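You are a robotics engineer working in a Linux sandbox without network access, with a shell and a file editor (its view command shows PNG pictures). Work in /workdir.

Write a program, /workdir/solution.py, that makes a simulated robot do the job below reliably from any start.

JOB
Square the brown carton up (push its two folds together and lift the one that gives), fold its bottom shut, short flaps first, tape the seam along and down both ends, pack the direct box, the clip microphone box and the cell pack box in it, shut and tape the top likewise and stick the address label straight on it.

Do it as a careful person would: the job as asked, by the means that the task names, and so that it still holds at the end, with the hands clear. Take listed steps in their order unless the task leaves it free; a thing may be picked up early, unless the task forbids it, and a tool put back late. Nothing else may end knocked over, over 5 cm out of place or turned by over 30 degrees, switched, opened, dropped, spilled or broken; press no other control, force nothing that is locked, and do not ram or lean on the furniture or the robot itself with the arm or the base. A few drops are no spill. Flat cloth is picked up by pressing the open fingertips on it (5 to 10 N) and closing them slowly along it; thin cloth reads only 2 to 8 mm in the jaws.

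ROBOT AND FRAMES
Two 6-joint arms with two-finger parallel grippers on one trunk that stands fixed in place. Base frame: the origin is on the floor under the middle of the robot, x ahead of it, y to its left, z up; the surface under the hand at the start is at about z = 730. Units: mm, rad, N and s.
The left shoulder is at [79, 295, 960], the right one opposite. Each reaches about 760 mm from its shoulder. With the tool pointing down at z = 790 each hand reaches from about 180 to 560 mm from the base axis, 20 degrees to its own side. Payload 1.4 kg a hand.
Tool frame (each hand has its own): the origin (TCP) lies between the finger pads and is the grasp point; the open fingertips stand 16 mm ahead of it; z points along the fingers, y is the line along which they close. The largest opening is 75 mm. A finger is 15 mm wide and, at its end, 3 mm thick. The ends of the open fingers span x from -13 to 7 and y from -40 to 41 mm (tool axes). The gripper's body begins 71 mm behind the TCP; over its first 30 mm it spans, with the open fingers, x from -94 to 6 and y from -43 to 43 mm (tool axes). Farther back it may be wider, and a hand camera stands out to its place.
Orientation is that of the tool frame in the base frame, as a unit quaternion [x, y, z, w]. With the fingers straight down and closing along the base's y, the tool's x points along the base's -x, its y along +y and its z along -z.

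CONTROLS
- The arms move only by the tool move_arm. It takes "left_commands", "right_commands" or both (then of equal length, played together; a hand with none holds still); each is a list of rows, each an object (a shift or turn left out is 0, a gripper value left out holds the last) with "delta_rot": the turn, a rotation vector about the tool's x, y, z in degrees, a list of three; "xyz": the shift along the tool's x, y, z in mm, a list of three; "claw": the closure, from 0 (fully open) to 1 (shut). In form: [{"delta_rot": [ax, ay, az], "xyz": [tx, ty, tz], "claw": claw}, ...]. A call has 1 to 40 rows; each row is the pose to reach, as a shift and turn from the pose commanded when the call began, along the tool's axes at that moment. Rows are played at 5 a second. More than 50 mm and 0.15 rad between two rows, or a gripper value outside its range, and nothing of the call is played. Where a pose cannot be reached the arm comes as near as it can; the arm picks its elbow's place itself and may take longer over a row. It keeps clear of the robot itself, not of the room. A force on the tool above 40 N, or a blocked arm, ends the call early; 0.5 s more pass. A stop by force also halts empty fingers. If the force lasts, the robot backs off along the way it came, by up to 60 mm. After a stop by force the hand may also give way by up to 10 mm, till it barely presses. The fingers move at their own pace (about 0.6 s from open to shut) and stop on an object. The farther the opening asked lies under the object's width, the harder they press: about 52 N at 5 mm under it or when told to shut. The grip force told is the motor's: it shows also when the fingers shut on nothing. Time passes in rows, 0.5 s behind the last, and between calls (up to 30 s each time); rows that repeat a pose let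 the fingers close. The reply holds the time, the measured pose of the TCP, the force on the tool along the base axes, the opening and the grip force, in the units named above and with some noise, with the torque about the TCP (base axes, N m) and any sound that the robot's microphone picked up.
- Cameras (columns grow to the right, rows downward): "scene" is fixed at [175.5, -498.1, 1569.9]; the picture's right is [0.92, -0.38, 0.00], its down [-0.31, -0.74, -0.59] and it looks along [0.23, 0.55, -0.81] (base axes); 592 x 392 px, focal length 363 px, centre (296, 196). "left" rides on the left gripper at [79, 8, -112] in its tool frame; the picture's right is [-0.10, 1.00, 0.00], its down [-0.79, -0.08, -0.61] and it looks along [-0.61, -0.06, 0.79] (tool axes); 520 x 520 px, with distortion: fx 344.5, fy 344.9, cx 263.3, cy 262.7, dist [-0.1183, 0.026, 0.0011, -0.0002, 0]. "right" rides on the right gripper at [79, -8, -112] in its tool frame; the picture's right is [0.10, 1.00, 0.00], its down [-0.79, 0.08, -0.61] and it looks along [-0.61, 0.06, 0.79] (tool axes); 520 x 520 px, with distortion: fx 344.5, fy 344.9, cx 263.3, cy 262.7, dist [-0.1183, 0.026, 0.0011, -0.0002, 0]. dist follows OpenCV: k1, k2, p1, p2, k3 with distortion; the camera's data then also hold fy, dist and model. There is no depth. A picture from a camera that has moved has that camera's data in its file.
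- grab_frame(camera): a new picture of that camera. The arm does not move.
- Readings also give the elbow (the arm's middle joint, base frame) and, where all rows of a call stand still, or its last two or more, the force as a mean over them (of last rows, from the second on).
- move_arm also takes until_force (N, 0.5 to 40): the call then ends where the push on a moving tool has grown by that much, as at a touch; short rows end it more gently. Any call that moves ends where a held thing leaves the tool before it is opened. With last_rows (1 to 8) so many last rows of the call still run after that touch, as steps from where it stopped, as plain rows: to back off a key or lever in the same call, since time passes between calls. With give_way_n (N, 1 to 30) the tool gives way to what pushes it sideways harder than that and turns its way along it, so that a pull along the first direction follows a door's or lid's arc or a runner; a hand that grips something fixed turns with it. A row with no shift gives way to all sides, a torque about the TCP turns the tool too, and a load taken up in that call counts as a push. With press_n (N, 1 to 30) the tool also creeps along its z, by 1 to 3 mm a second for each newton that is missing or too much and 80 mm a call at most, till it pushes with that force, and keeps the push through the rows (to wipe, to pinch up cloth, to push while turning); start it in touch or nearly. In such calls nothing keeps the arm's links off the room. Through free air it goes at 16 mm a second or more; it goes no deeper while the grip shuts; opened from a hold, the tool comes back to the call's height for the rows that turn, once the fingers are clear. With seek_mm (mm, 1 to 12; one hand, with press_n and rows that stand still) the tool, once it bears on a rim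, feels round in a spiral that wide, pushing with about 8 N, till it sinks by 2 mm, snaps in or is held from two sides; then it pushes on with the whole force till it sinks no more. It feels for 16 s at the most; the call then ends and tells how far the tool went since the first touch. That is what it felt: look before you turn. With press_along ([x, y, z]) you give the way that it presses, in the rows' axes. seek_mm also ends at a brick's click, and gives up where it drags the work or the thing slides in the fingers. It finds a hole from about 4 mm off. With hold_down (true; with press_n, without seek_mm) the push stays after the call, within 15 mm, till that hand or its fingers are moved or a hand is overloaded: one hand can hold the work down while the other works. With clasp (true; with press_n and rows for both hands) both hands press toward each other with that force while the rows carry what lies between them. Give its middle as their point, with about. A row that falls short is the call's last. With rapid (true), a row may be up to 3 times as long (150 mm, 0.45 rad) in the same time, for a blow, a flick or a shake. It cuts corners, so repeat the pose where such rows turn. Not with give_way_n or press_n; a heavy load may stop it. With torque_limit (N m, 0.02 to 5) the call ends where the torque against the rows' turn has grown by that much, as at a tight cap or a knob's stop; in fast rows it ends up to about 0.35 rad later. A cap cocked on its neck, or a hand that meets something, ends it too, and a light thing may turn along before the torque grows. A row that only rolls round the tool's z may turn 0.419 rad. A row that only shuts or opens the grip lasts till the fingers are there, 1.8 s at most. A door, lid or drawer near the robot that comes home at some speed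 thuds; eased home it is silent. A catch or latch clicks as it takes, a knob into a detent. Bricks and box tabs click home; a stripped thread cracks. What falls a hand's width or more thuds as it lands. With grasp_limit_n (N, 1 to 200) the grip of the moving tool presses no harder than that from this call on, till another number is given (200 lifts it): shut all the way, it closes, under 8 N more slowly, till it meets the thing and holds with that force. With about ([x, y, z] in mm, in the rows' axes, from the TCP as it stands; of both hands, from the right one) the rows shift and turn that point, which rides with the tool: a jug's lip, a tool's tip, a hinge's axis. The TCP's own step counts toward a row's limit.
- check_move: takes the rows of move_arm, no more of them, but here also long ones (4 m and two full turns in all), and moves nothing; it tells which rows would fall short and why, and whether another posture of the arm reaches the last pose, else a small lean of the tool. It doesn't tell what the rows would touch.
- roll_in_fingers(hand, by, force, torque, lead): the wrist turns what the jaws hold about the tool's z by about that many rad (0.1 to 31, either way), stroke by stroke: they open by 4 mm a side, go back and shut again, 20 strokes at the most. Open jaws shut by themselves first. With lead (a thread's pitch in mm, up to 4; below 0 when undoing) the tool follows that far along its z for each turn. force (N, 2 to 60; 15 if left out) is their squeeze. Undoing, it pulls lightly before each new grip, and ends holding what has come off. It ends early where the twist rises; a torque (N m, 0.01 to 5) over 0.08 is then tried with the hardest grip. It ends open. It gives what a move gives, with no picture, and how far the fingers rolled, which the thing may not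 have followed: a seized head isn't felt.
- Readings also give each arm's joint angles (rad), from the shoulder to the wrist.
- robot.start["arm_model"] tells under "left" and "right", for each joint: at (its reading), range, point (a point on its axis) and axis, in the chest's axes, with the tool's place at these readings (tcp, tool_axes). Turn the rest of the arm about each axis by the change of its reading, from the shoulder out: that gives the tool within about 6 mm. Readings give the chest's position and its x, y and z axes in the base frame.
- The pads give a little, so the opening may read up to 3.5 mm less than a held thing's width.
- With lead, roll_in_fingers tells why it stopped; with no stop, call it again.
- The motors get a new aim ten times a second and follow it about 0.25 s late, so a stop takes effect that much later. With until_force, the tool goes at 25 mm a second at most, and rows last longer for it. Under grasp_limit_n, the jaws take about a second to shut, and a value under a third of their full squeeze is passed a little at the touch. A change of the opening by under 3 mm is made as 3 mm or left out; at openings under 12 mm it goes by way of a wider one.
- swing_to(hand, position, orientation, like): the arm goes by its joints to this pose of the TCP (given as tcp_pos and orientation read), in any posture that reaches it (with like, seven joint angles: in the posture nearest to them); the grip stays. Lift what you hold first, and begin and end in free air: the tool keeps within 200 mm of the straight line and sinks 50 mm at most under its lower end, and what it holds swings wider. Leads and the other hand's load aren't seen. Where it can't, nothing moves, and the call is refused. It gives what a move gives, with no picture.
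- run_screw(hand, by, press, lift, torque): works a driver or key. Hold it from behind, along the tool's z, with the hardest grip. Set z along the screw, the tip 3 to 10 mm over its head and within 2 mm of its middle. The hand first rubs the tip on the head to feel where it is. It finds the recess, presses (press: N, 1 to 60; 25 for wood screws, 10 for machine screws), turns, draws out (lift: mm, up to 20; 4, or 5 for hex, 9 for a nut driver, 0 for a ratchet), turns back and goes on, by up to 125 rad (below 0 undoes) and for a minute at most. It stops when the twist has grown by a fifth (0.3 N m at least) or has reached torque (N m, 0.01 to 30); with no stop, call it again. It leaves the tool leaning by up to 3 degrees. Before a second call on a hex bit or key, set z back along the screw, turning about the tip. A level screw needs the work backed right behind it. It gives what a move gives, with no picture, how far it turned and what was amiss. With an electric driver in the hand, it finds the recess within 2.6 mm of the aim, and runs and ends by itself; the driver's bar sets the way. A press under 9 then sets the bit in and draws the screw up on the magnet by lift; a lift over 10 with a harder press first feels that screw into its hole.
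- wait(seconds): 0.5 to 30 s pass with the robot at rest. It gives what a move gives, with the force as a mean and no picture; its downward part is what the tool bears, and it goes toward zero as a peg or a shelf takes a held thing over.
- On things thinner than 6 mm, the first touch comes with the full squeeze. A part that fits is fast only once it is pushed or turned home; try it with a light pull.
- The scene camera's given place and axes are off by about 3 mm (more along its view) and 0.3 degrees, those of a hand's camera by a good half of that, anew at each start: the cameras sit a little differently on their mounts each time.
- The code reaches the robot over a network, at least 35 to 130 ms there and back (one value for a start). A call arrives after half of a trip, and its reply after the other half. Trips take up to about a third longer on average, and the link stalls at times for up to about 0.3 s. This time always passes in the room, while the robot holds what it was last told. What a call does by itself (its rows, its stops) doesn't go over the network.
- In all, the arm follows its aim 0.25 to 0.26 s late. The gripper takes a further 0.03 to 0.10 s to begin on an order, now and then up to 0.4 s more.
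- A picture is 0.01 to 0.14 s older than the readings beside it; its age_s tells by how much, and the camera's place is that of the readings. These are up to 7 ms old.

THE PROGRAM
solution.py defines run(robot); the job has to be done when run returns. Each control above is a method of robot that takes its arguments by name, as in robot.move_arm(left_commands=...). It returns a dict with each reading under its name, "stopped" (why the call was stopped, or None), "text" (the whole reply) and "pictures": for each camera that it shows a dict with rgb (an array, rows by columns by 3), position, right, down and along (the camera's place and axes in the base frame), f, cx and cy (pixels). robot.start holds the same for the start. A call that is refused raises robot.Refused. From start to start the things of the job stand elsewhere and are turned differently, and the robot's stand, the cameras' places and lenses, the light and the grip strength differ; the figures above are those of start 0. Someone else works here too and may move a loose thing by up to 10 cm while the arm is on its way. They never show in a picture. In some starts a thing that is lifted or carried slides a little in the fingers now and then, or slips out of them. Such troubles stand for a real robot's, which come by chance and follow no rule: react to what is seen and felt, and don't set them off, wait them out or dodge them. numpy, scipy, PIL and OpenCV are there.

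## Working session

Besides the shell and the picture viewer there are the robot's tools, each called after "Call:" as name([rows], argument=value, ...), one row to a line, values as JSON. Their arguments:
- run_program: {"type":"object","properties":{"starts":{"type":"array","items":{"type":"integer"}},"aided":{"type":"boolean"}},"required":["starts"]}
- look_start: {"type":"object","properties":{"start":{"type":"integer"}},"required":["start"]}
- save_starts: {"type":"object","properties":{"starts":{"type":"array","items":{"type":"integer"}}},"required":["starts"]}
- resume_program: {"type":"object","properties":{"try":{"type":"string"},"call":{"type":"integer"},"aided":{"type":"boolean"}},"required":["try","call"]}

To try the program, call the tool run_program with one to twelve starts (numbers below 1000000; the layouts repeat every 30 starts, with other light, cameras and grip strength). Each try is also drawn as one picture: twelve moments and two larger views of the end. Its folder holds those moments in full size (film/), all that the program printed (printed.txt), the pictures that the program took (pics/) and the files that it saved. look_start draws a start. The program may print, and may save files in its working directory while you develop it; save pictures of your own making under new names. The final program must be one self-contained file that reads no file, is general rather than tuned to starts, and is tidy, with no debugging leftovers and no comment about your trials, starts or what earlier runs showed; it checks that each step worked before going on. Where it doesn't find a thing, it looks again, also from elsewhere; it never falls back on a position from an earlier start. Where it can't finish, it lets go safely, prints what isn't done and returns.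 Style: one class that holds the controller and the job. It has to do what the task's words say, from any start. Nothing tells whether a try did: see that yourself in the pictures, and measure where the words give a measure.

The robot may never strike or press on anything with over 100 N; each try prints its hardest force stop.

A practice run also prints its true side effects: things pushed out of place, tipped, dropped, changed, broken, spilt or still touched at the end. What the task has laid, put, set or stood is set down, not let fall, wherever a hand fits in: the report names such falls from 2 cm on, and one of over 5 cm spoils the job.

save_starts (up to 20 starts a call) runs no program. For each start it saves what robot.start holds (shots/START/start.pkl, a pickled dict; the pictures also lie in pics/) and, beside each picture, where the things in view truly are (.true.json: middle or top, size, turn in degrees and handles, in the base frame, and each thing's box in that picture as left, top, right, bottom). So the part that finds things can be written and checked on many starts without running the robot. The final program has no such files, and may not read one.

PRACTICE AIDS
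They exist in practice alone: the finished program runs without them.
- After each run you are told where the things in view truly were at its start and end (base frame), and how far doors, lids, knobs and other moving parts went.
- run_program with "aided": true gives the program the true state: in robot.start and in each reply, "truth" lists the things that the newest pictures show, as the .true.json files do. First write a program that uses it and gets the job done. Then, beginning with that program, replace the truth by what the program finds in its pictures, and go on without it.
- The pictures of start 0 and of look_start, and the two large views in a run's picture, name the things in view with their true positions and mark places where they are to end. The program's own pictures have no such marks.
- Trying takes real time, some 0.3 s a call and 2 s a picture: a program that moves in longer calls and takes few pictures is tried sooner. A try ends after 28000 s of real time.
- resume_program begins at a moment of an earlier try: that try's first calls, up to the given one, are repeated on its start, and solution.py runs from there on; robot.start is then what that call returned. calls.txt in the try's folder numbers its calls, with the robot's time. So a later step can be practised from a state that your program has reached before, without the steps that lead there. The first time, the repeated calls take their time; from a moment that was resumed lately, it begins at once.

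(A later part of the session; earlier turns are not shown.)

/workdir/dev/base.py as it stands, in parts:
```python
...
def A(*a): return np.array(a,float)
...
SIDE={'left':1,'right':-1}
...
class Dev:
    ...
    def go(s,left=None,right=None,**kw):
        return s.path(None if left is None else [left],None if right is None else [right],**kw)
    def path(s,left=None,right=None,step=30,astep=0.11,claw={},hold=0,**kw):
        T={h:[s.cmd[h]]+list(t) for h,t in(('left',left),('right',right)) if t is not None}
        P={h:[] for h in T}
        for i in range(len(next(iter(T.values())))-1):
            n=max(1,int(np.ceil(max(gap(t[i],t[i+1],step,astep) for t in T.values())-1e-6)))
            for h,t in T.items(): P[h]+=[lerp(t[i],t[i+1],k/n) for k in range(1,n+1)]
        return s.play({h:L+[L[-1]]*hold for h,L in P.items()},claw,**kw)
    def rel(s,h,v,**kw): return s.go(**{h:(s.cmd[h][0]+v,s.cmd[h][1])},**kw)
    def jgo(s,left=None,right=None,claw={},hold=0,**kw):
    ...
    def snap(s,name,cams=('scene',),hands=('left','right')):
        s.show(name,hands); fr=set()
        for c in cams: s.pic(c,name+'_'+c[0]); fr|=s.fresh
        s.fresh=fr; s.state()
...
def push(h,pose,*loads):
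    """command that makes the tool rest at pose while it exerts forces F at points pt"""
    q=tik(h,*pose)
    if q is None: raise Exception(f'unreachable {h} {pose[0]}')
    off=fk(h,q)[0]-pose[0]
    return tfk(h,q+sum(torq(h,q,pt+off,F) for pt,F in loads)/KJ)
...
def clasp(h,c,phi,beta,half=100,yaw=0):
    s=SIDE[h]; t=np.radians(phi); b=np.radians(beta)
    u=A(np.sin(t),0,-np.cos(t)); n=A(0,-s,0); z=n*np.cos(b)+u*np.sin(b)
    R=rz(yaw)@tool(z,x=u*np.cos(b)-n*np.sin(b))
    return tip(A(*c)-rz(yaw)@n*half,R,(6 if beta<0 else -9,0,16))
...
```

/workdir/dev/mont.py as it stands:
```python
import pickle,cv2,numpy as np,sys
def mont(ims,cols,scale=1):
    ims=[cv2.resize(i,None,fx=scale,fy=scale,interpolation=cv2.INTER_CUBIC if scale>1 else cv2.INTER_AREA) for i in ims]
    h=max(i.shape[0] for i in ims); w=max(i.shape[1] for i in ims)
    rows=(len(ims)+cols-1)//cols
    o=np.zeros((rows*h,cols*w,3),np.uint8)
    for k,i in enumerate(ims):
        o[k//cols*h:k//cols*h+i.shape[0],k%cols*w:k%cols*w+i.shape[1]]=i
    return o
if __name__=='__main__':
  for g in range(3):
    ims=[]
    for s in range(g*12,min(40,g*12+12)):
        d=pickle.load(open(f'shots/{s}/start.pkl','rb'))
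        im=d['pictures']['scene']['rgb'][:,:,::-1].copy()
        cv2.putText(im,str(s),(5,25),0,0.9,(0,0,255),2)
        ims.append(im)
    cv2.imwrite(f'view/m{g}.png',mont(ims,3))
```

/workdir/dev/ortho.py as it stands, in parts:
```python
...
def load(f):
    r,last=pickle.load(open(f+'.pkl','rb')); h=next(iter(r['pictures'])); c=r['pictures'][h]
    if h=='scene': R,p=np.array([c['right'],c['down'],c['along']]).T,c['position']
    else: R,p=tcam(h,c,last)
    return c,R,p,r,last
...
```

```bash
cd /workdir && cat dev/base.py && cat dev/mk.py dev/s.sh dev/l.sh dev/v.py && cat dev/e14.py
```

```text
import numpy as np, cv2, pickle, os, time, json
from scipy.spatial.transform import Rotation as Rot
np.set_printoptions(suppress=True,linewidth=200,precision=2)
def rv(v): return Rot.from_rotvec(np.asarray(v,float)).as_matrix()
def rx(d):
    c,s=np.cos(np.radians(d)),np.sin(np.radians(d)); return np.array([[1,0,0],[0,c,-s],[0,s,c]])
def ry(d):
    c,s=np.cos(np.radians(d)),np.sin(np.radians(d)); return np.array([[c,0,s],[0,1,0],[-s,0,c]])
def rz(d):
    c,s=np.cos(np.radians(d)),np.sin(np.radians(d)); return np.array([[c,-s,0],[s,c,0],[0,0,1]])
DOWN=np.diag([-1.,1,-1])
def A(*a): return np.array(a,float)
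def unit(v): return v/np.linalg.norm(v)
SIDE={'left':1,'right':-1}
LO=A(-2.583,-1.536,0.035,-1.536,0.035,-2.059); HI=A(3.019,2.059,3.054,1.536,3.107,2.059)
def frames(h,q):
    """joint points, axes, tcp, R"""
    sg=-SIDE[h]; d=np.degrees(q)
    P=[A(60,300*SIDE[h],960)]; R=rz(sg*d[0]); X=[A(0,0,sg)]
    P.append(P[-1]+R@A(20,0,0)); X+= [R[:,1]]*3; R=R@ry(d[1])
    P.append(P[-1]+R@A(0,0,264)); R=R@ry(d[2]-90)
    P.append(P[-1]+R@A(245,0,60)); R=R@ry(d[3]-90)
    P.append(P[-1]+R@A(0,0,-74)); X.append(-sg*R[:,0]); R=R@rx(-sg*(d[4]-90))
    P.append(P[-1]); X.append(-sg*R[:,2]); R=R@rz(-sg*d[5])
    return np.array(P),np.array(X),P[-1]+R@A(-44,0,-166.3),R@DOWN
def fk(h,q): return frames(h,q)[2:]
def ik(h,p,R,flip=False):
    sg=-SIDE[h]; W=p-R@A(44,0,166.3)-A(60,300*SIDE[h],960)
    a=np.arctan2(W[1],W[0]); M=rz(-np.degrees(a))@R@DOWN
    z=M[:,2]; b=np.arcsin(np.clip(-z[1],-1,1)); pitch=np.arctan2(z[0],z[2])
    N=rx(-np.degrees(b))@ry(-np.degrees(pitch))@M; c=np.arctan2(N[1,0],N[0,0])
    r=np.hypot(W[0],W[1])-20+74*np.sin(pitch); zz=W[2]+74*np.cos(pitch)
    L2=np.hypot(245,60); D=np.hypot(r,zz); ce=(D*D-264**2-L2**2)/(2*264*L2)
    if abs(ce)>1: return None
    e=np.arccos(ce); q2=np.arctan2(r,zz)-np.arctan2(L2*np.sin(e),264+L2*ce); q3=e+np.arctan2(60,245)
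    q4=(pitch+np.pi-q2-q3+np.pi)%(2*np.pi)-np.pi
    return A(sg*a,q2,q3,q4,np.pi/2-sg*b,-sg*c)
def margin(h,p,R):
    q=ik(h,p,R)
    if q is None: return -1
    m=np.minimum(q-LO,HI-q); m[2]=min(m[2],q[2]-0.40)
    return m.min()
def tool(z,x=None,y=None):
    z=unit(np.asarray(z,float))
    if x is not None:
        x=unit(np.asarray(x,float)-z*np.dot(x,z)); y=np.cross(z,x)
    else:
        y=unit(np.asarray(y,float)-z*np.dot(y,z)); x=np.cross(y,z)
    return np.array([x,y,z]).T
def proj(c,P,R=None,p=None):
    if R is None: R=np.array([c['right'],c['down'],c['along']]).T
    if p is None: p=c['position']
    Q=(np.asarray(P)-p)@R; x=Q[...,0]/Q[...,2]; y=Q[...,1]/Q[...,2]
    if 'dist' in c:
        k1,k2,p1,p2,k3=c['dist']; r=x*x+y*y; g=1+k1*r+k2*r*r
        x,y=x*g+2*p1*x*y+p2*(r+2*x*x),y*g+p1*(r+2*y*y)+2*p2*x*y
    return np.stack([c['f']*x+c['cx'],c.get('fy',c['f'])*y+c['cy']],-1)
import sys
if os.path.exists('.link'): sys.stdout=open('log.txt','w',buffering=1)
CAL={'left':(np.radians(A(-.55,1.28,-.5,3.4,-1.57,-.2)),np.radians(A(.04,-.7,0)),A(12.5,1.6,-3)),
     'right':(np.radians(A(.59,1.25,-.35,4.4,1.03,-.2)),np.radians(A(-.35,-.45,0)),A(18,-1.3,-.8))}
def tfk(h,q):
    dq,w,t=CAL[h]; p,R=fk(h,q+dq); B=A(60,300*SIDE[h],920); Rb=rv(w); return B+Rb@(p-B)+t,Rb@R
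def tik(h,p,R):
    dq,w,t=CAL[h]; B=A(60,300*SIDE[h],920); Rb=rv(w); q=ik(h,Rb.T@(p-t-B)+B,Rb.T@R)
    return None if q is None else q-dq
def tmargin(h,p,R):
    q=tik(h,p,R)
    if q is None: return -1
    m=np.minimum(q-LO,HI-q); m[2]=min(m[2],q[2]-0.30)
    return m.min()
def tcam(h,c,last):
    p0=A(*last[h+'_tcp_pos']); R0=Rot.from_quat(last[h+'_orientation']).as_matrix()
    Rc=np.array([c['right'],c['down'],c['along']]).T
    R0=Rc@camR(h).T if False else R0
    p,R=tfk(h,ik(h,p0,R0)); return R@R0.T@Rc,p+R@R0.T@(c['position']-p0)
def lerp(a,b,t): return a[0]+(b[0]-a[0])*t,a[1]@rv(Rot.from_matrix(a[1].T@b[1]).as_rotvec()*t)
def gap(a,b,step,astep): return max(np.linalg.norm(a[0]-b[0])/step,Rot.from_matrix(a[1].T@b[1]).magnitude()/astep)
RESUME=None
class Dev:
    def __init__(s,robot):
        s.r=robot; s.last=robot.start; s.cmd={}; s.n=0; s.truth={}
        for h in SIDE: s.cmd[h]=s.pose(h)
        if RESUME: s.cmd={h:tfk(h,A(*RESUME[h])) for h in SIDE}
    def rpose(s,h): return np.array(s.last[h+'_tcp_pos'],float),Rot.from_quat(s.last[h+'_orientation']).as_matrix()
    def pose(s,h): return tfk(h,ik(h,*s.rpose(h)))
    def q(s,h): return np.delete(s.last[h+'_joint angles'],2)
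    def F(s,h): return A(*s.last.get(h+'_mean force',s.last[h+'_contact_force']))
    def rows(s,h,poses,claw=None):
        p0,R0=fk(h,tik(h,*s.cmd[h])); out=[]
        for k,P in enumerate(poses):
            p,R=fk(h,tik(h,*P))
            d={'xyz':(R0.T@(p-p0)).tolist(),'delta_rot':np.degrees(Rot.from_matrix(R0.T@R).as_rotvec()).tolist()}
            if claw is not None: d['claw']=float(claw if np.isscalar(claw) else claw[k])
            out.append(d)
        return out
    def go(s,left=None,right=None,**kw):
        return s.path(None if left is None else [left],None if right is None else [right],**kw)
    def path(s,left=None,right=None,step=30,astep=0.11,claw={},hold=0,**kw):
        T={h:[s.cmd[h]]+list(t) for h,t in(('left',left),('right',right)) if t is not None}
        P={h:[] for h in T}
        for i in range(len(next(iter(T.values())))-1):
            n=max(1,int(np.ceil(max(gap(t[i],t[i+1],step,astep) for t in T.values())-1e-6)))
            for h,t in T.items(): P[h]+=[lerp(t[i],t[i+1],k/n) for k in range(1,n+1)]
        return s.play({h:L+[L[-1]]*hold for h,L in P.items()},claw,**kw)
    def rel(s,h,v,**kw): return s.go(**{h:(s.cmd[h][0]+v,s.cmd[h][1])},**kw)
    def jgo(s,left=None,right=None,claw={},hold=0,**kw):
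        T={h:t for h,t in(('left',left),('right',right)) if t is not None}
        for h,t in T.items():
            if tmargin(h,*t)<0: raise Exception(f'unreachable {h} {t[0]} {tik(h,*t)}')
        Q={h:(tik(h,*s.cmd[h]),tik(h,*t)) for h,t in T.items()}
        n=1
        while True:
            P={h:[tfk(h,a+(b-a)*k/n) for k in range(n+1)] for h,(a,b) in Q.items()}
            if all(gap(a,b,40,.13)<1 for L in P.values() for a,b in zip(L,L[1:])): break
            n+=1
        return s.play({h:L[1:]+[L[-1]]*hold for h,L in P.items()},claw,**kw)
    def play(s,P,claw={},**kw):
        n=len(next(iter(P.values())))
        for h in P:
            for p,R in P[h]:
                if tmargin(h,p,R)<0.0: raise Exception(f'unreachable {h} {p} {tik(h,p,R)}')
        for i in range(0,n,40):
            a={h+'_commands':s.rows(h,P[h][i:i+40],claw.get(h) if np.isscalar(claw.get(h,0)) else claw[h][i:i+40]) for h in P}
            s.last=s.r.move_arm(**a,**kw); s.n+=1
            for h in P: s.cmd[h]=P[h][i:i+40][-1]
            if not s.last['stopped']: pickle.dump([(h,tik(h,*s.cmd[h]),ik(h,*s.rpose(h)),s.last[h+'_contact_force'],s.last[h+'_wrist_torque']) for h in P],open('stiff.pkl','ab'))
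            ex={k:v for k,v in s.last.items() if k not in KNOWN and 'joints allow' not in k and 'mean force' not in k}
            if ex and not s.last['stopped']: print('EXTRA',ex)
            if s.last['stopped']:
                print('STOP',s.last['stopped'][:90])
                for h in P: s.cmd[h]=s.pose(h)
            open('cmd.txt','a').write(json.dumps([s.last['t'],{h:tik(h,*s.cmd[h]).tolist() for h in SIDE}])+'\n')
            if s.last['stopped']: break
        return s.last
    def grip(s,h,c,n=1,**kw): return s.play({h:[s.cmd[h]]*n},{h:c},**kw)
    def wait(s,t): s.last=s.r.wait(seconds=t); s.n+=1
    def pic(s,c,name=None):
        r=s.r.grab_frame(camera=c); p=r['pictures'][c]; s.n+=1
        if name:
            pickle.dump((r,s.last),open(name+'.pkl','wb')); cv2.imwrite(name+'.png',p['rgb'][:,:,::-1])
        if 'truth' in r: s.truth.update({t['name']:t for t in r['truth']}); s.fresh={t['name'] for t in r['truth']}
        return r
    def state(s):
        o='   '
        for n in sorted(s.fresh):
            t=s.truth[n]
            if 'now' in t: o+=' '+''.join(w[0] if w not in('front','back') else w[0].upper() for w in n.split()[2:])+f"={t['now']:.0f}"
        k=carton(s)
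        if k: o+=f" C{k[0].round(0)} U{k[1][:,0]} H{k[1][:,2]}".replace('. ',' ')
        print(o)
    def snap(s,name,cams=('scene',),hands=('left','right')):
        s.show(name,hands); fr=set()
        for c in cams: s.pic(c,name+'_'+c[0]); fr|=s.fresh
        s.fresh=fr; s.state()
    def show(s,tag='',hands=('left','right')):
        o=f"{tag} n={s.n} t={s.last['t']:.1f}"
        for h in hands:
            p,R=s.pose(h); c,Rc=s.cmd[h]
            o+=f" | {h[0]} p={p.round(0)} e={(p-c).round(0)} er={np.degrees(Rot.from_matrix(R@Rc.T).magnitude()):.1f} F={s.F(h).round(0)} w={s.last[h+'_width']}"
        print(o.replace('. ',' ').replace('.]',']'))
KNOWN={'stops so far','stopped','text','t','truth','pictures','chest position','chest axes'}|{h+k for h in SIDE for k in('_tcp_pos','_orientation','_contact_force','_wrist_torque','_width','_gripper_force','_joint angles','_elbow')}
CAMP={'left':A(79,8,-112),'right':A(79,-8,-112)}
def camR(h):
    s=SIDE[h]; al=unit(A(-0.61,-0.061*s,0.79)); ri=unit(A(-0.0995*s,0.995,0)); ri=unit(ri-al*(ri@al)); return np.array([ri,np.cross(al,ri),al]).T
def look(h,target,dist,R,px=(0,-0.42)):
    d=R@camR(h)@unit(A(px[0],px[1],1))
    return np.asarray(target,float)-d*dist-R@CAMP[h],R
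def radial(h,p): return np.degrees(np.arctan2(p[1]-300*SIDE[h],p[0]-60))

def tip(p,R,off=(0,0,16)): return np.asarray(p,float)-R@np.asarray(off,float),R
HOME={h:(A(250,400*SIDE[h],1000),rz(28*SIDE[h])@DOWN) for h in SIDE}
ROLLER=A(141.5,-50.5,0)
def gunR(psi,alpha):
    """upright gun pulled along azimuth psi with the handle raised by alpha"""
    s=A(np.cos(np.radians(psi)),np.sin(np.radians(psi)),0); a=np.radians(alpha); z=A(0,0,1)
    X=-(s*np.cos(a)+z*np.sin(a)); Y=z*np.cos(a)-s*np.sin(a); return np.array([X,Y,np.cross(X,Y)]).T
def held(roller,Rg,G): return roller+Rg@(G[0]-ROLLER),Rg@G[1]

KJ=A(300,300,300,13,13.3,10)
def torq(h,q,pt,F,M=None):
    P,X,_,_=frames(h,q); t=np.array([X[j]@np.cross((pt-P[j])/1000,F) for j in range(6)])
    return t if M is None else t+X@M
def push(h,pose,*loads):
    """command that makes the tool rest at pose while it exerts forces F at points pt"""
    q=tik(h,*pose)
    if q is None: raise Exception(f'unreachable {h} {pose[0]}')
    off=fk(h,q)[0]-pose[0]
    return tfk(h,q+sum(torq(h,q,pt+off,F) for pt,F in loads)/KJ)
def gunpose(pose,G):
    Rg=pose[1]@G[1].T; return pose[0]-Rg@(G[0]-ROLLER),Rg
def carton(d):
    """centre, axes (U toward left wall, V toward back, H toward top), shear angle from truth"""
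    T={n:d.truth[n] for n in d.fresh}; a=90
    for n,f in(('left wall',lambda v:v),('right wall',lambda v:v),('back wall',lambda v:180-v)):
        if 'brown carton '+n in T: a=f(T['brown carton '+n]['now'])
    c,s=np.cos(np.radians(a)),np.sin(np.radians(a)); e=A(-c,s,0)
    W={'front':-70*e,'back':70*e,'left':A(100,0,0),'right':A(-100,0,0)}; M=[];P=[]
    for w,m in W.items():
        t=T.get('brown carton' if w=='front' else f'brown carton {w} wall')
        if t: M.append(m); P.append(t['centre'])
        for end,sg in(('top',1),('bottom',-1)):
            t=T.get(f'brown carton {w} {end} flap')
            if t: M.append(m+A(0,0,sg*(51 if w in('front','back') else 47))); P.append(t['pivot'])
    M=np.array(M);P=np.array(P,float)
    if len(M)<3: return None
    R=Rot.align_vectors(P-P.mean(0),M-M.mean(0))[0].as_matrix(); return P.mean(0)-R@M.mean(0),R,a
def clasp(h,c,phi,beta,half=100,yaw=0):
    s=SIDE[h]; t=np.radians(phi); b=np.radians(beta)
    u=A(np.sin(t),0,-np.cos(t)); n=A(0,-s,0); z=n*np.cos(b)+u*np.sin(b)
    R=rz(yaw)@tool(z,x=u*np.cos(b)-n*np.sin(b))
    return tip(A(*c)-rz(yaw)@n*half,R,(6 if beta<0 else -9,0,16))
def cshow(d):
    k=carton(d)
    if k: print('    C',k[0].round(0),'U',k[1][:,0],'H',k[1][:,2],'a',k[2])
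    return k
#!/usr/bin/env python3
# mk.py eN [run call]: builds solution.py; embeds the commanded pose of that moment
import sys,json,glob,os
s=open('/workdir/dev/base.py').read()
if len(sys.argv)>2:
    R=glob.glob(f'/workdir/runs/{int(sys.argv[2]):03d}_*')[0]
    t={int(l.split()[0]):float(l.split()[1]) for l in open(R+'/calls.txt') if l.split()[0].isdigit()}[int(sys.argv[3])]
    L=[json.loads(l) for l in open(R+'/cmd.txt')]; e=[x for x in L if x[0]<=t+.11][-1]; print(R,t,e[0])
    s=s.replace('RESUME=None','RESUME='+json.dumps(e[1]))
open('/workdir/solution.py','w').write(s+open(f'/workdir/dev/{sys.argv[1]}.py').read())
#!/bin/bash
/workdir/dev/l.sh 400 | sed -E 's/ [BFlr][bt]f=-?0\b//g; s/ Bw=[0-9]+//; s/ rw=[0-9]+//; s/ t=[0-9.]+//; s/ w=0.0//g' | tr -s ' ' | awk '/^ /{printf " ;%s",$0;next}{printf "\n%s",$0}END{print ""}' | cut -c1-${1:-230}
#!/bin/bash
R=$(ls -d /workdir/runs/* | tail -1); ln -sfn $R /workdir/last; echo $R; cat $R/log.txt | cut -c1-${1:-260}; tail -5 $R/printed.txt
#!/usr/bin/env python3
# usage: v.py cols scale [crop x0,y0,x1,y1 for scene] names...   (from last/)
import sys,cv2,os
sys.path.insert(0,'/workdir/dev')
from mont import mont
a=sys.argv[1:]; cols=int(a[0]); sc=float(a[1]); crop=None; ims=[]
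for f in a[2:]:
    if ',' in f: crop=[int(v) for v in f.split(',')]; continue
    if f=='-': crop=None; continue
    p=f if f.endswith('.png') else f'/workdir/last/{f}.png'
    im=cv2.imread(p)
    if im is None: print('missing',p); continue
    if crop: im=im[crop[1]:crop[3],crop[0]:crop[2]]
    ims.append((f,im))
H=max(i.shape[0] for _,i in ims)*sc
o=[]
for f,im in ims:
    k=H/im.shape[0]; im=cv2.resize(im,None,fx=k,fy=k,interpolation=cv2.INTER_CUBIC if k>1 else cv2.INTER_AREA)
    cv2.putText(im,os.path.basename(f),(4,16),0,0.55,(0,0,255),2); o.append(im)
M=mont(o,cols); k=min(1,1500/M.shape[1],1100/M.shape[0]); cv2.imwrite('/workdir/view/a.png',cv2.resize(M,None,fx=k,fy=k,interpolation=cv2.INTER_AREA))
EDGE={'left':A(0,-3,16),'right':A(0,-30,16)}; TH={'left':6,'right':3}
def edge(d,h): p,T=d.pose(h); return p+T@EDGE[h]
def trial(d,name,ll,lr,zr,lift=12,Fs=(3,6,10,14,18,22)):
    d.pic('scene'); c,Q,a=carton(d); U=unit(Q[:,0]*A(1,1,0)); Y=rz(np.degrees(np.arctan2(-U[0],U[1]))); c=A(c[0],c[1],0)
    T={'left':Y@rx(-ll)@DOWN,'right':Y@rx(lr)@DOWN}; Z={'left':6*np.sin(np.radians(ll))-1,'right':zr}; off={h:A(0,0,0) for h in SIDE}
    def P(h,dy,z): return tip(c+SIDE[h]*U*(174+dy)+A(0,0,730+z)+off[h],T[h],EDGE[h])
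    def both(dy,z,**k): d.go(**{h:P(h,dy,z[h] if isinstance(z,dict) else z) for h in SIDE},**k)
    d.jgo(left=P('left',10,70),right=P('right',10,70),claw={'right':.2,'left':1})
    both(8,18); both(8,-1,step=4,hold=1)
    z0={h:edge(d,h)[2]-TH[h]*abs(d.pose(h)[1][2,1])+.5 for h in SIDE}; o=name+f" z0 {z0['left']:.1f} {z0['right']:.1f}"
    for h in SIDE: off[h][2]=z0[h]-730
    off['left']-=U*5
    both(6,{h:Z[h]+4 for h in SIDE},step=5); both(2,Z,step=3,hold=1)
    off['right'][2]+=z0['right']+zr-edge(d,'right')[2]
    for dy in np.arange(0,-12,-1.5):
        hh=edge(d,'right')[2]-z0['right']
        both(dy,Z,step=2,hold=1)
        lag=(d.cmd['right'][0]+d.cmd['right'][1]@EDGE['right']-edge(d,'right'))@U
        if lag>2.2: break
    o+=f" dy{dy} h {edge(d,'left')[2]-z0['left']:.1f} {hh:.1f}>{edge(d,'right')[2]-z0['right']:.1f}"
    E={h:edge(d,h) for h in SIDE}
    def Pf(h,F,up): p=E[h]-SIDE[h]*U*(.35*F+up**2/690)+A(0,0,up); return push(h,tip(p,T[h],EDGE[h]),(p,-SIDE[h]*U*F-A(0,0,2+.1*F)*(h=='left')))
    for F in Fs:
        d.go(left=Pf('left',F,0),right=Pf('right',F,lift*min(1,max(0,F-3)/7)),step=4,hold=1); d.pic('scene'); c2,Q2,a=carton(d)
        e=Q2.T@(edge(d,'right')-A(0,0,z0['right']-730)-c2); f=Q2.T@(edge(d,'left')-A(0,0,z0['left']-730)-c2)
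        o+=f" | F{-d.F('right')@U:.0f} a{a:.1f} r{e[1]-2.4:.0f} l{f[1]+2.4:.0f}"
        if a>4 or (F>5 and -d.F('right')@U<1.5): break
    print(o)
    return E,U,T,off
def run(robot):
    d=Dev(robot)
    d.jgo(left=tip(A(410,35,850),DOWN),right=tip(A(438,-345,850),DOWN),claw={'right':1,'left':1})
    d.go(left=tip(A(410,35,745),DOWN)); d.go(left=tip(A(415,260,745),DOWN),step=12); d.go(left=tip(A(425,200,820),DOWN))
    R=rz(-20)@ry(-15)@DOWN
    d.jgo(left=tip(A(528,18,820),R)); d.go(left=tip(A(528,18,746),R)); d.go(left=tip(A(515,170,746),R),step=12);  d.go(left=tip(A(500,150,850),R))
    E,U,T,off=trial(d,'pop',33,30,9.5); Z=A(0,0,1); a0=carton(d)[2]; foot=A(*E['right'][:2],734)+U*143
    def st(a,sh,F,g):
        c,s=np.cos(np.radians(a)),np.sin(np.radians(a)); p=foot-U*sh-U*(141*c+2*s)+Z*(140*s-g); l=E['left']-U*(sh+.35*F)
        b=np.radians(a*.41); f=U*np.cos(b)+Z*np.sin(b)
        return push('left',tip(l,T['left'],EDGE['left']),(l,-U*F-Z*1.5)),push('right',tip(p,T['right'],EDGE['right']),(p,f*F))
    S=[st(a,0,np.interp(a,(7,20,37,65,90),(16,16,9,5,3.5)),np.interp(a,(15,90),(0,3))) for a in np.linspace(12,90,14)]
    for k in(3,7,14):
        d.path(left=[s[0] for s in S[{3:0,7:3,14:7}[k]:k]],right=[s[1] for s in S[{3:0,7:3,14:7}[k]:k]],step=10,hold=1); d.snap(f'a{k}',('scene','right'))
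    def P(a,lean,N=6,H=2,up=0):
        c,s=np.cos(np.radians(a)),np.sin(np.radians(a)); p=foot-U*(140*c+2)+Z*(140*s+up)
        return push('right',tip(p,rx(lean)@DOWN,EDGE['right']),(p,U*H-Z*N))
    T=rx(-33)@DOWN
    d.go(right=P(95,30))
    d.go(left=tip(A(438,40,745),T)); d.go(left=tip(A(438,140,790),T)); d.jgo(left=HOME['left']); d.snap('a',hands=['right'])
    a=95
    for top in(135,150):
        d.path(right=[P(b,np.interp(b,(100,130),(30,12))) for b in np.linspace(a,top,6)],step=10,hold=2); d.snap(f'p{top}',hands=['right'])
        a=top-58
        d.path(right=[P(b,np.interp(b,(100,130),(30,12)),4,0) for b in np.linspace(top,a,8)],step=10,hold=2); d.snap(f'q{top}',hands=['right'])
    d.go(right=P(a,30,0,0,10)); d.rel('right',A(0,-80,10)); d.snap('r'); d.wait(20); d.snap('r2')
```

```bash
cd /workdir && ls runs/034_start16 runs/034_start16/film runs/034_start16/pics | head -100; tail -5 runs/034_start16/calls.txt; python3 - <<'E'
import pickle
r,l=pickle.load(open('runs/034_start16/r2_s.pkl','rb'))
for t in r['truth']: print(t)
E
```

```text
runs/034_start16:
a14_r.pkl
a14_r.png
a14_s.pkl
a14_s.png
a3_r.pkl
a3_r.png
a3_s.pkl
a3_s.png
a7_r.pkl
a7_r.png
a7_s.pkl
a7_s.png
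a_s.pkl
a_s.png
calls.txt
cmd.txt
film
film.png
log.txt
p135_s.pkl
p135_s.png
p150_s.pkl
p150_s.png
pics
printed.txt
q135_s.pkl
q135_s.png
q150_s.pkl
q150_s.png
r2_s.pkl
r2_s.png
r_s.pkl
r_s.png
solution.py
stiff.pkl

runs/034_start16/film:
00_0s.png
01_15s.png
02_28s.png
03_32s.png
04_36s.png
05_40s.png
06_50s.png
07_59s.png
08_65s.png
09_70s.png
10_93s.png
11_93s.png

runs/034_start16/pics:
000_left.json
000_left.png
000_right.json
000_right.png
000_scene.json
000_scene.png
011_scene.json
011_scene.png
026_scene.json
026_scene.png
028_scene.json
028_scene.png
030_scene.json
030_scene.png
032_scene.json
032_scene.png
034_scene.json
034_scene.png
035_right.json
035_right.png
037_scene.json
037_scene.png
038_right.json
038_right.png
040_scene.json
040_scene.png
041_right.json
041_right.png
047_scene.json
047_scene.png
049_scene.json
049_scene.png
052_scene.json
052_scene.png
055_scene.json
055_scene.png
058_scene.json
058_scene.png
061_scene.json
061_scene.png
064_scene.json
064_scene.png
51 71.0 s move_arm
52 72.1 s move_arm
53 72.2 s grab_frame
54 92.7 s wait
55 92.8 s grab_frame
{'name': 'brown carton', 'centre': [438.0, -87.0, 732.0], 'size': [200.0, 101.0, 4.0], 'yaw': -90.0, 'tilt': 0, 'foot_top_z': [730.0, 733.0]}
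{'name': 'direct box', 'centre': [476.0, 301.0, 748.0], 'size': [100.0, 50.0, 36.0], 'yaw': 141.0, 'tilt': 0, 'foot_top_z': [730.0, 766.0]}
{'name': 'brown carton inside', 'top': [394.0, -87.0, 803.0], 'size': [188.0, 128.0], 'yaw': -90.0}
{'name': 'clip microphone box', 'centre': [429.0, 279.0, 746.0], 'size': [110.0, 44.0, 32.0], 'yaw': -39.0, 'tilt': 0, 'foot_top_z': [730.0, 762.0]}
{'name': 'cell pack box', 'centre': [551.0, 170.0, 745.0], 'size': [62.0, 52.0, 30.0], 'yaw': 134.0, 'tilt': 0, 'foot_top_z': [730.0, 760.0]}
{'name': 'address label', 'centre': [621.0, 104.0, 805.0], 'size': [56.0, 90.0, 0.0], 'yaw': -90.0, 'tilt': 0, 'foot_top_z': [804.0, 806.0]}
{'name': 'brown carton right wall', 'centre': [438.0, -190.0, 804.0], 'moves': 'turns', 'axis': [-1.0, 0.01, 0.0], 'pivot': [438.0, -187.0, 733.0], 'now': 89.1, 'shut_open': [90.0, 0.0]}
{'name': 'brown carton right top flap', 'centre': [520.0, -191.0, 803.0], 'handles': [[547.0, -191.0, 803.0]], 'moves': 'turns', 'axis': [0.0, -0.02, 1.0], 'pivot': [484.0, -191.0, 803.0], 'now': -0.0, 'shut_open': [90.0, 0.0]}
{'name': 'brown carton right bottom flap', 'centre': [355.0, -190.0, 803.0], 'handles': [[328.0, -189.0, 781.0]], 'moves': 'turns', 'axis': [0.0, 0.02, -1.0], 'pivot': [391.0, -190.0, 803.0], 'now': -0.0, 'shut_open': [90.0, 0.0]}
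{'name': 'brown carton back wall', 'centre': [438.0, -89.0, 875.0], 'moves': 'turns', 'axis': [-1.0, 0.01, 0.0], 'pivot': [438.0, -189.0, 873.0], 'now': 90.9, 'shut_open': [90.0, 0.0]}
{'name': 'brown carton back top flap', 'centre': [525.0, -90.0, 875.0], 'handles': [[552.0, -90.0, 875.0]], 'moves': 'turns', 'axis': [0.01, 1.0, 0.0], 'pivot': [489.0, -90.0, 875.0], 'now': 0.0, 'shut_open': [90.0, 0.0]}
{'name': 'brown carton back bottom flap', 'centre': [352.0, -89.0, 875.0], 'handles': [[324.0, -121.0, 875.0]], 'moves': 'turns', 'axis': [-0.01, -1.0, 0.0], 'pivot': [388.0, -89.0, 875.0], 'now': 0.0, 'shut_open': [90.0, 0.0]}
{'name': 'brown carton front top flap', 'centre': [525.0, -88.0, 732.0], 'handles': [[552.0, -88.0, 732.0]], 'moves': 'turns', 'axis': [-0.01, -1.0, 0.0], 'pivot': [489.0, -88.0, 732.0], 'now': 0.0, 'shut_open': [90.0, 0.0]}
{'name': 'brown carton front bottom flap', 'centre': [352.0, -87.0, 732.0], 'handles': [[325.0, -54.0, 732.0]], 'moves': 'turns', 'axis': [0.01, 1.0, 0.0], 'pivot': [388.0, -87.0, 732.0], 'now': 0.0, 'shut_open': [90.0, 0.0]}
{'name': 'brown carton left wall', 'centre': [439.0, 14.0, 804.0], 'moves': 'turns', 'axis': [-1.0, 0.01, 0.0], 'pivot': [439.0, 11.0, 874.0], 'now': 89.1, 'shut_open': [90.0, 0.0]}
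{'name': 'blue tape gun', 'centre': [462.0, -472.0, 759.0], 'size': [307.0, 125.0, 58.0], 'yaw': 10.0, 'tilt': 0, 'foot_top_z': [730.0, 788.0], 'handles': [[373.0, -505.0, 759.0]]}
```

View /workdir/runs/034_start16/r2_s.png

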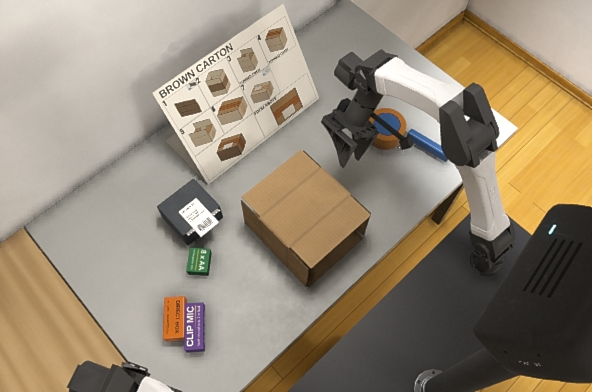

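```bash
cd /workdir && cat > dev/e15.py <<'E'
def cl(h,c,phi,beta,half,F=0,W=0):
    P=clasp(h,c,phi,beta,half); pt=P[0]+P[1]@A(-9,0,16)
    return push(h,P,(pt,A(0,-SIDE[h]*F,W)))
def tipover(d,c0,c1,zmid,F=6,phi0={'left':50,'right':65},tag='t'):
    b=32
    d.jgo(**{h:cl(h,c0+A(0,0,60),phi0[h],b,150) for h in SIDE},claw={'left':.27,'right':.27})
    d.go(**{h:cl(h,c0,phi0[h],b,125) for h in SIDE})
    d.go(**{h:cl(h,c0,phi0[h],b,104) for h in SIDE},step=6,hold=1); d.snap(tag+'0')
    d.go(**{h:cl(h,c0,phi0[h],b,102,F) for h in SIDE},step=4,hold=1); d.snap(tag+'1')
    def st(t):
        c=c0+(c1-c0)*t; a=np.radians(90*t)
        return c
    L={h:[] for h in SIDE}
    r0=c0[2]-730; r1=c1[2]-730
    for t in np.linspace(0,1,11):
        a=np.radians(90*t); c=c0+(c1-c0)*t; c[2]=730+r0*np.cos(a)+r1*np.sin(a)+14
        for h in SIDE: L[h].append(cl(h,c,phi0[h]-90*t,b,102,F,.6))
    d.path(**{h:L[h][:1] for h in SIDE},hold=1); d.snap(tag+'2')
    d.path(**{h:L[h][1:6] for h in SIDE},hold=1); d.snap(tag+'3')
    d.path(**{h:L[h][6:] for h in SIDE},hold=1); d.snap(tag+'4')
    d.go(**{h:cl(h,c1,phi0[h]-90,b,102,F) for h in SIDE},step=4,hold=1); d.snap(tag+'5')
    d.go(**{h:cl(h,c1,phi0[h]-90,b,125) for h in SIDE},step=5,hold=1); d.snap(tag+'6')
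def run(robot):
    d=Dev(robot)
    d.rel('right',A(0,-40,0))
    tipover(d,A(438,-89,804),A(438,-89,851),885)
E
dev/mk.py e15 34 55
```

```text
/workdir/runs/034_start16 92.8 72.1
```

Call:
resume_program(try="034_start16", call=55, aided=true)

```text
start 16: the program ran to its end; ended at 114 s after 17 calls; force stops 0; side effects: post back is still touched; picture: runs/035_start16/film.png
truly, at the start (base frame, mm): brown carton middle [438.0, -86.0, 732.0], turned -90.0 degrees; direct box middle [439.0, 210.0, 748.0], turned 133.0 degrees; brown carton inside top [393.0, -86.0, 803.0], turned -90.0 degrees; clip microphone box middle [405.0, 83.0, 746.0], turned -1.0 degrees; cell pack box middle [526.0, 56.0, 745.0], turned -176.0 degrees; address label middle [621.0, 104.0, 805.0], turned -90.0 degrees; brown carton front bottom flap middle [352.0, -86.0, 732.0], turned to 0.0 degrees (shut 90.0, open 0.0); brown carton left bottom flap middle [356.0, -56.0, 738.0], turned to 0.0 degrees (shut 90.0, open 0.0); brown carton back bottom flap middle [352.0, -226.0, 741.0], turned to 0.0 degrees (shut 90.0, open 0.0); brown carton left wall middle [438.0, -56.0, 738.0], turned to 2.0 degrees (shut 90.0, open 0.0); brown carton back wall middle [438.0, -226.0, 741.0], turned to 178.0 degrees (shut 90.0, open 0.0); brown carton left top flap middle [520.0, -56.0, 738.0], turned to 0.0 degrees (shut 90.0, open 0.0); brown carton front top flap middle [524.0, -86.0, 732.0], turned to 0.0 degrees (shut 90.0, open 0.0); brown carton back top flap middle [524.0, -226.0, 741.0], turned to 0.0 degrees (shut 90.0, open 0.0); blue tape gun middle [462.0, -472.0, 759.0], turned 10.0 degrees; label feeder middle [659.0, 104.0, 767.0], turned -90.0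 degrees
truly, at the end (base frame, mm): brown carton middle [432.0, -45.0, 739.0], turned -90.0 degrees; direct box middle [476.0, 301.0, 748.0], turned 141.0 degrees; brown carton inside top [387.0, -50.0, 811.0], turned -90.0 degrees; clip microphone box middle [429.0, 279.0, 746.0], turned -39.0 degrees; cell pack box middle [551.0, 170.0, 745.0], turned 134.0 degrees; address label middle [621.0, 104.0, 805.0], turned -90.0 degrees; brown carton left wall middle [432.0, 2.0, 795.0], turned to 43.6 degrees (shut 90.0, open 0.0); brown carton back wall middle [432.0, -153.0, 832.0], turned to 136.4 degrees (shut 90.0, open 0.0); brown carton right wall middle [432.0, -200.0, 777.0], turned to 43.6 degrees (shut 90.0, open 0.0); brown carton left top flap middle [514.0, 2.0, 795.0], turned to 0.0 degrees (shut 90.0, open 0.0); brown carton back top flap middle [518.0, -153.0, 832.0], turned to 0.0 degrees (shut 90.0, open 0.0); brown carton right top flap middle [515.0, -200.0, 776.0], turned to -0.0 degrees (shut 90.0, open 0.0); brown carton left bottom flap middle [349.0, 2.0, 795.0], turned to 0.0 degrees (shut 90.0, open 0.0); brown carton right bottom flap middle [350.0, -200.0, 777.0], turned to 0.4 degrees (shut 90.0, open 0.0); brown carton back bottom flap middle [346.0, -154.0, 832.0], turned to 0.0 degrees (shut 90.0, open 0.0); brown carton front top flap middle [518.0, -45.0, 739.0], turned to 0.1 degrees (shut 90.0, open 0.0)
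truly, parts that move: brown carton front bottom flap turns from 90 (shut) to 0 (open) degrees: 0 at the start, 0 to 0 on the way, 0 at the end; brown carton left bottom flap turns from 90 (shut) to 0 (open) degrees: 0 at the start, 0 to 0 on the way, 0 at the end; brown carton back bottom flap turns from 90 (shut) to 0 (open) degrees: 0 at the start, 0 to 0 on the way, 0 at the end; brown carton left wall turns from 90 (shut) to 0 (open) degrees: 2 at the start, 2 to 135 on the way, 43.6 at the end; brown carton back wall turns from 90 (shut) to 0 (open) degrees: 178 at the start, 45 to 178 on the way, 136.4 at the end; brown carton left top flap turns from 90 (shut) to 0 (open) degrees: 0 at the start, 0 to 0 on the way, 0 at the end; brown carton front top flap turns from 90 (shut) to 0 (open) degrees: 0 at the start, 0 to 0.1 on the way, 0.1 at the end; brown carton back top flap turns from 90 (shut) to 0 (open) degrees: 0 at the start, 0 to 0 on the way, 0 at the end
```

```bash
cd /workdir && dev/s.sh 330; dev/v.py 3 1.5 170,50,470,330 t1_s t2_s t3_s t4_s t5_s t6_s
```

```text
/workdir/runs/035_start16
t0 n=4 | l p=[437 34 804] e=[ 0 1 -0] er=0.2 F=[-0 -0 1] w=55.2 | r p=[ 438 -211 805] e=[0 0 1] er=0.3 F=[ 0 -0 1] w=54.3 ; lw=89 C[438 -88 804.] U[0.01 1 0 ] H[ 1 -0.01 -0 ]
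t1 n=6 | l p=[437 30 805] e=[ 5 9 -7] er=3.2 F=[-0 5 -2] w=55.2 | r p=[ 437 -207 806] e=[ 7 -7 -1] er=3.0 F=[-1 -5 -2] w=54.3 ; lw=90 C[437 -87 804.] U[-0 1 -0.] H[ 1 0 -0.]
t2 n=8 | l p=[439 29 822] e=[ 7 9 -7] er=3.1 F=[ 1 4 -1] w=55.2 | r p=[ 438 -207 819] e=[ 7 -8 -4] er=3.5 F=[-0 -6 -2] w=54.3 ; lw=85 C[437 -88 811.] U[-0.01 1 -0.07] H[1 0.01 0 ]
t3 n=10 | l p=[439 22 892] e=[ 1 2 -0] er=0.5 F=[-2 -0 -0] w=55.2 | r p=[ 436 -201 889] e=[ 1 -2 -1] er=0.9 F=[-2 0 1] w=54.3 ; lw=76 C[432 -62 802.] U[-0 1 0.] H[ 1 0 -0.]
t4 n=12 | l p=[441 22 873] e=[ 0 -0 -0] er=0.5 F=[-1 -1 1] w=55.2 | r p=[ 441 -198 875] e=[1 1 2] er=0.4 F=[-3 0 1] w=54.3 ; lw=55 C[432 -84 791.] U[-0.01 1 -0 ] H[1 0.01 0 ]
t5 n=14 | l p=[441 23 857] e=[ 0 1 -0] er=0.2 F=[-1 1 0] w=55.2 | r p=[ 440 -199 860] e=[0 1 2] er=0.7 F=[ 2 -0 1] w=54.3 ; lw=45 C[432 -94 783.] U[-0.01 1 -0 ] H[1 0.01 0 ]
t6 n=16 | l p=[439 55 851] e=[ 1 1 -0] er=0.3 F=[ 2 -0 -0] w=55.2 | r p=[ 439 -231 853] e=[0 1 1] er=0.3 F=[-4 2 2] w=54.3 ; lw=44 C[432 -99 786.] U[-0.01 1 0.07] H[1 0.01 0 ]
```

View /workdir/view/a.png

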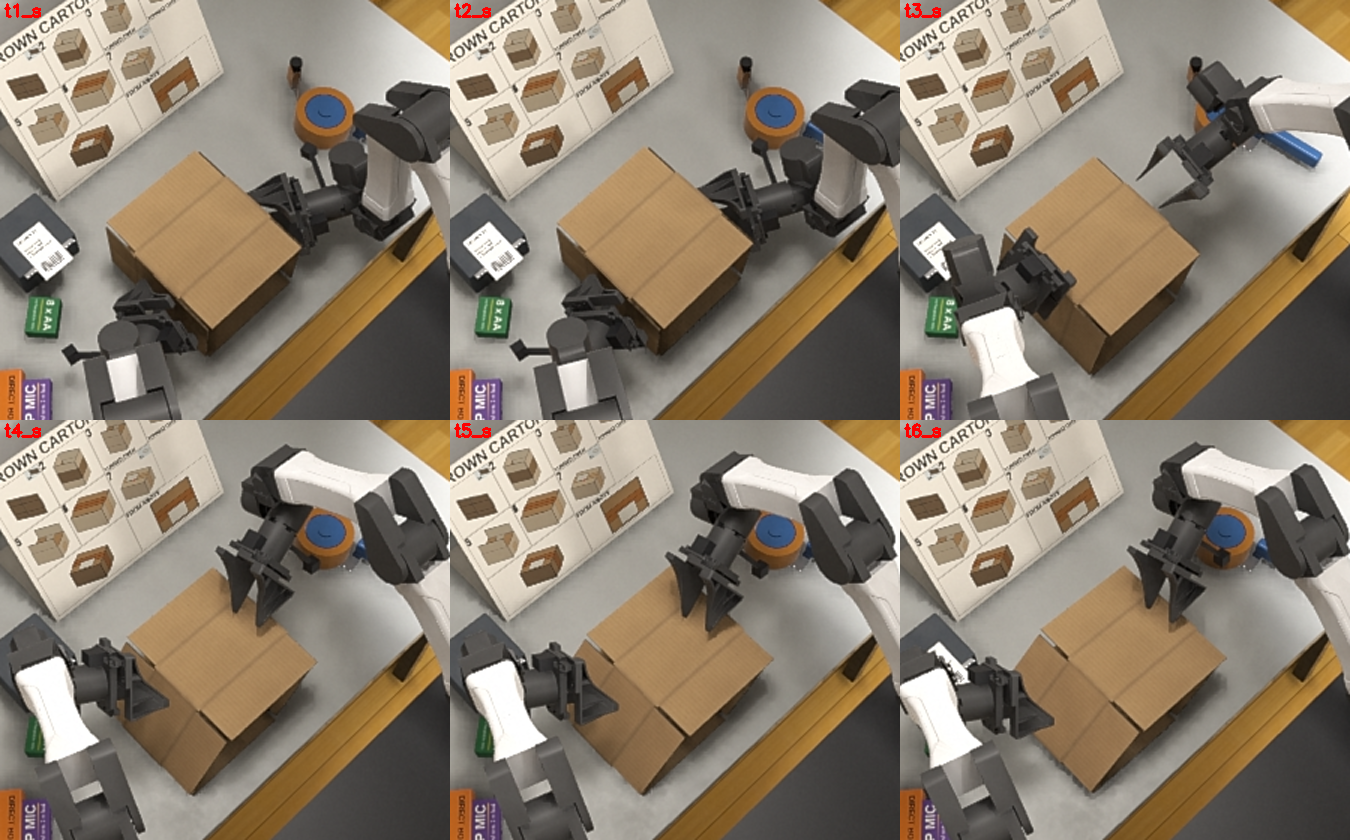

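```bash
cd /workdir && sed -i 's/F=6,phi0/F=15,phi0/' dev/e15.py && dev/mk.py e15 34 55
```

```text
/workdir/runs/034_start16 92.8 72.1
```

Call:
resume_program(try="034_start16", call=55, aided=true)

```text
start 16: the program ran to its end; ended at 116 s after 17 calls; force stops 0; side effects: post back is still touched; picture: runs/036_start16/film.png
truly, at the start (base frame, mm): brown carton middle [438.0, -86.0, 732.0], turned -90.0 degrees; direct box middle [439.0, 210.0, 748.0], turned 133.0 degrees; brown carton inside top [393.0, -86.0, 803.0], turned -90.0 degrees; clip microphone box middle [405.0, 83.0, 746.0], turned -1.0 degrees; cell pack box middle [526.0, 56.0, 745.0], turned -176.0 degrees; address label middle [621.0, 104.0, 805.0], turned -90.0 degrees; brown carton front bottom flap middle [352.0, -86.0, 732.0], turned to 0.0 degrees (shut 90.0, open 0.0); brown carton left bottom flap middle [356.0, -56.0, 738.0], turned to 0.0 degrees (shut 90.0, open 0.0); brown carton back bottom flap middle [352.0, -226.0, 741.0], turned to 0.0 degrees (shut 90.0, open 0.0); brown carton left wall middle [438.0, -56.0, 738.0], turned to 2.0 degrees (shut 90.0, open 0.0); brown carton back wall middle [438.0, -226.0, 741.0], turned to 178.0 degrees (shut 90.0, open 0.0); brown carton left top flap middle [520.0, -56.0, 738.0], turned to 0.0 degrees (shut 90.0, open 0.0); brown carton front top flap middle [524.0, -86.0, 732.0], turned to 0.0 degrees (shut 90.0, open 0.0); brown carton back top flap middle [524.0, -226.0, 741.0], turned to 0.0 degrees (shut 90.0, open 0.0); blue tape gun middle [462.0, -472.0, 759.0], turned 10.0 degrees; label feeder middle [659.0, 104.0, 767.0], turned -90.0 degrees
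truly, at the end (base frame, mm): brown carton middle [419.0, -29.0, 744.0], turned -92.0 degrees; direct box middle [476.0, 301.0, 748.0], turned 141.0 degrees; brown carton inside top [374.0, -36.0, 816.0], turned -92.0 degrees; clip microphone box middle [429.0, 279.0, 746.0], turned -39.0 degrees; cell pack box middle [551.0, 170.0, 745.0], turned 134.0 degrees; address label middle [621.0, 104.0, 805.0], turned -90.0 degrees; brown carton left wall middle [420.0, 18.0, 805.0], turned to 46.9 degrees (shut 90.0, open 0.0); brown carton left top flap middle [502.0, 15.0, 805.0], turned to 0.0 degrees (shut 90.0, open 0.0); brown carton right wall middle [414.0, -183.0, 777.0], turned to 46.9 degrees (shut 90.0, open 0.0); brown carton back wall middle [416.0, -137.0, 838.0], turned to 133.1 degrees (shut 90.0, open 0.0); brown carton right top flap middle [497.0, -185.0, 777.0], turned to -0.0 degrees (shut 90.0, open 0.0); brown carton back top flap middle [502.0, -139.0, 838.0], turned to 0.0 degrees (shut 90.0, open 0.0); brown carton left bottom flap middle [337.0, 20.0, 805.0], turned to -0.0 degrees (shut 90.0, open 0.0); brown carton right bottom flap middle [332.0, -180.0, 777.0], turned to 1.3 degrees (shut 90.0, open 0.0); brown carton back bottom flap middle [329.0, -134.0, 838.0], turned to 0.0 degrees (shut 90.0, open 0.0); brown carton front top flap middle [505.0, -31.0, 744.0], turned to 0.1 degrees (shut 90.0, open 0.0)
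truly, parts that move: brown carton front bottom flap turns from 90 (shut) to 0 (open) degrees: 0 at the start, 0 to 0.2 on the way, 0.2 at the end; brown carton left bottom flap turns from 90 (shut) to 0 (open) degrees: 0 at the start, 0 to 0 on the way, -0 at the end; brown carton back bottom flap turns from 90 (shut) to 0 (open) degrees: 0 at the start, 0 to 0 on the way, 0 at the end; brown carton left wall turns from 90 (shut) to 0 (open) degrees: 2 at the start, 2 to 89.1 on the way, 46.9 at the end; brown carton back wall turns from 90 (shut) to 0 (open) degrees: 178 at the start, 90.9 to 178 on the way, 133.1 at the end; brown carton left top flap turns from 90 (shut) to 0 (open) degrees: 0 at the start, 0 to 0 on the way, 0 at the end; brown carton front top flap turns from 90 (shut) to 0 (open) degrees: 0 at the start, 0 to 0.1 on the way, 0.1 at the end; brown carton back top flap turns from 90 (shut) to 0 (open) degrees: 0 at the start, 0 to 0 on the way, 0 at the end
```

```bash
cd /workdir && dev/s.sh 330; dev/v.py 3 1.3 170,50,470,330 t1_s t2_s t3_s t4_s t5_s t6_s
```

```text
/workdir/runs/036_start16
t0 n=4 | l p=[438 34 806] e=[0 1 2] er=0.3 F=[-0 -0 1] w=55.2 | r p=[ 438 -211 805] e=[0 1 1] er=0.5 F=[ 0 -0 1] w=54.3 ; lw=89 C[438 -88 804.] U[0.01 1 0 ] H[ 1 -0.01 0 ]
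t1 n=6 | l p=[435 27 808] e=[ 13 21 -15] er=8.0 F=[-0 13 -1] w=55.2 | r p=[ 434 -205 805] e=[ 15 -19 -7] er=7.9 F=[ 0 -13 -0] w=54.3 ; lw=89 C[435 -88 804.] U[-0.01 1 0 ] H[1 0.01 0 ]
t2 n=8 | l p=[438 26 826] e=[ 15 21 -14] er=8.0 F=[ 1 12 -1] w=55.2 | r p=[ 435 -205 820] e=[ 16 -19 -8] er=8.2 F=[ 0 -14 -2] w=54.3 ; lw=84 C[435 -88 811.] U[-0.02 1 -0.07] H[1 0.02 0.01]
t3 n=10 | l p=[436 7 906] e=[0 0 1] er=0.4 F=[-2 -0 -1] w=55.2 | r p=[ 431 -186 900] e=[1 0 0] er=0.6 F=[-1 0 0] w=54.3 ; lw=81 rbf=1 C[421 -60 803.] U[0.03 1 0 ] H[ 1 -0.03 0 ]
t4 n=12 | l p=[445 2 895] e=[ 3 -8 13] er=4.5 F=[-1 -3 4] w=55.0 | r p=[ 445 -181 893] e=[ 2 5 11] er=3.0 F=[-2 -0 5] w=54.0 ; lw=75 rbf=1 C[421 -67 802.] U[0.03 1 0 ] H[ 1 -0.03 0 ]
t5 n=14 | l p=[445 0 892] e=[ 2 -10 25] er=7.3 F=[ 4 -1 10] w=54.7 | r p=[ 445 -178 889] e=[ 2 8 22] er=5.7 F=[ 0 -4 14] w=53.8 ; lw=73 rbf=1 C[421 -69 801.] U[0.03 1 0 ] H[ 1 -0.03 0 ]
t6 n=16 | l p=[438 55 851] e=[-0 0 -1] er=0.2 F=[ 2 -0 -0] w=55.2 | r p=[ 439 -231 853] e=[1 1 1] er=0.4 F=[-2 1 2] w=54.3 ; lw=47 rbf=1 C[417 -83 791.] U[0.03 0.99 0.13] H[ 1 -0.03 -0.01]
```

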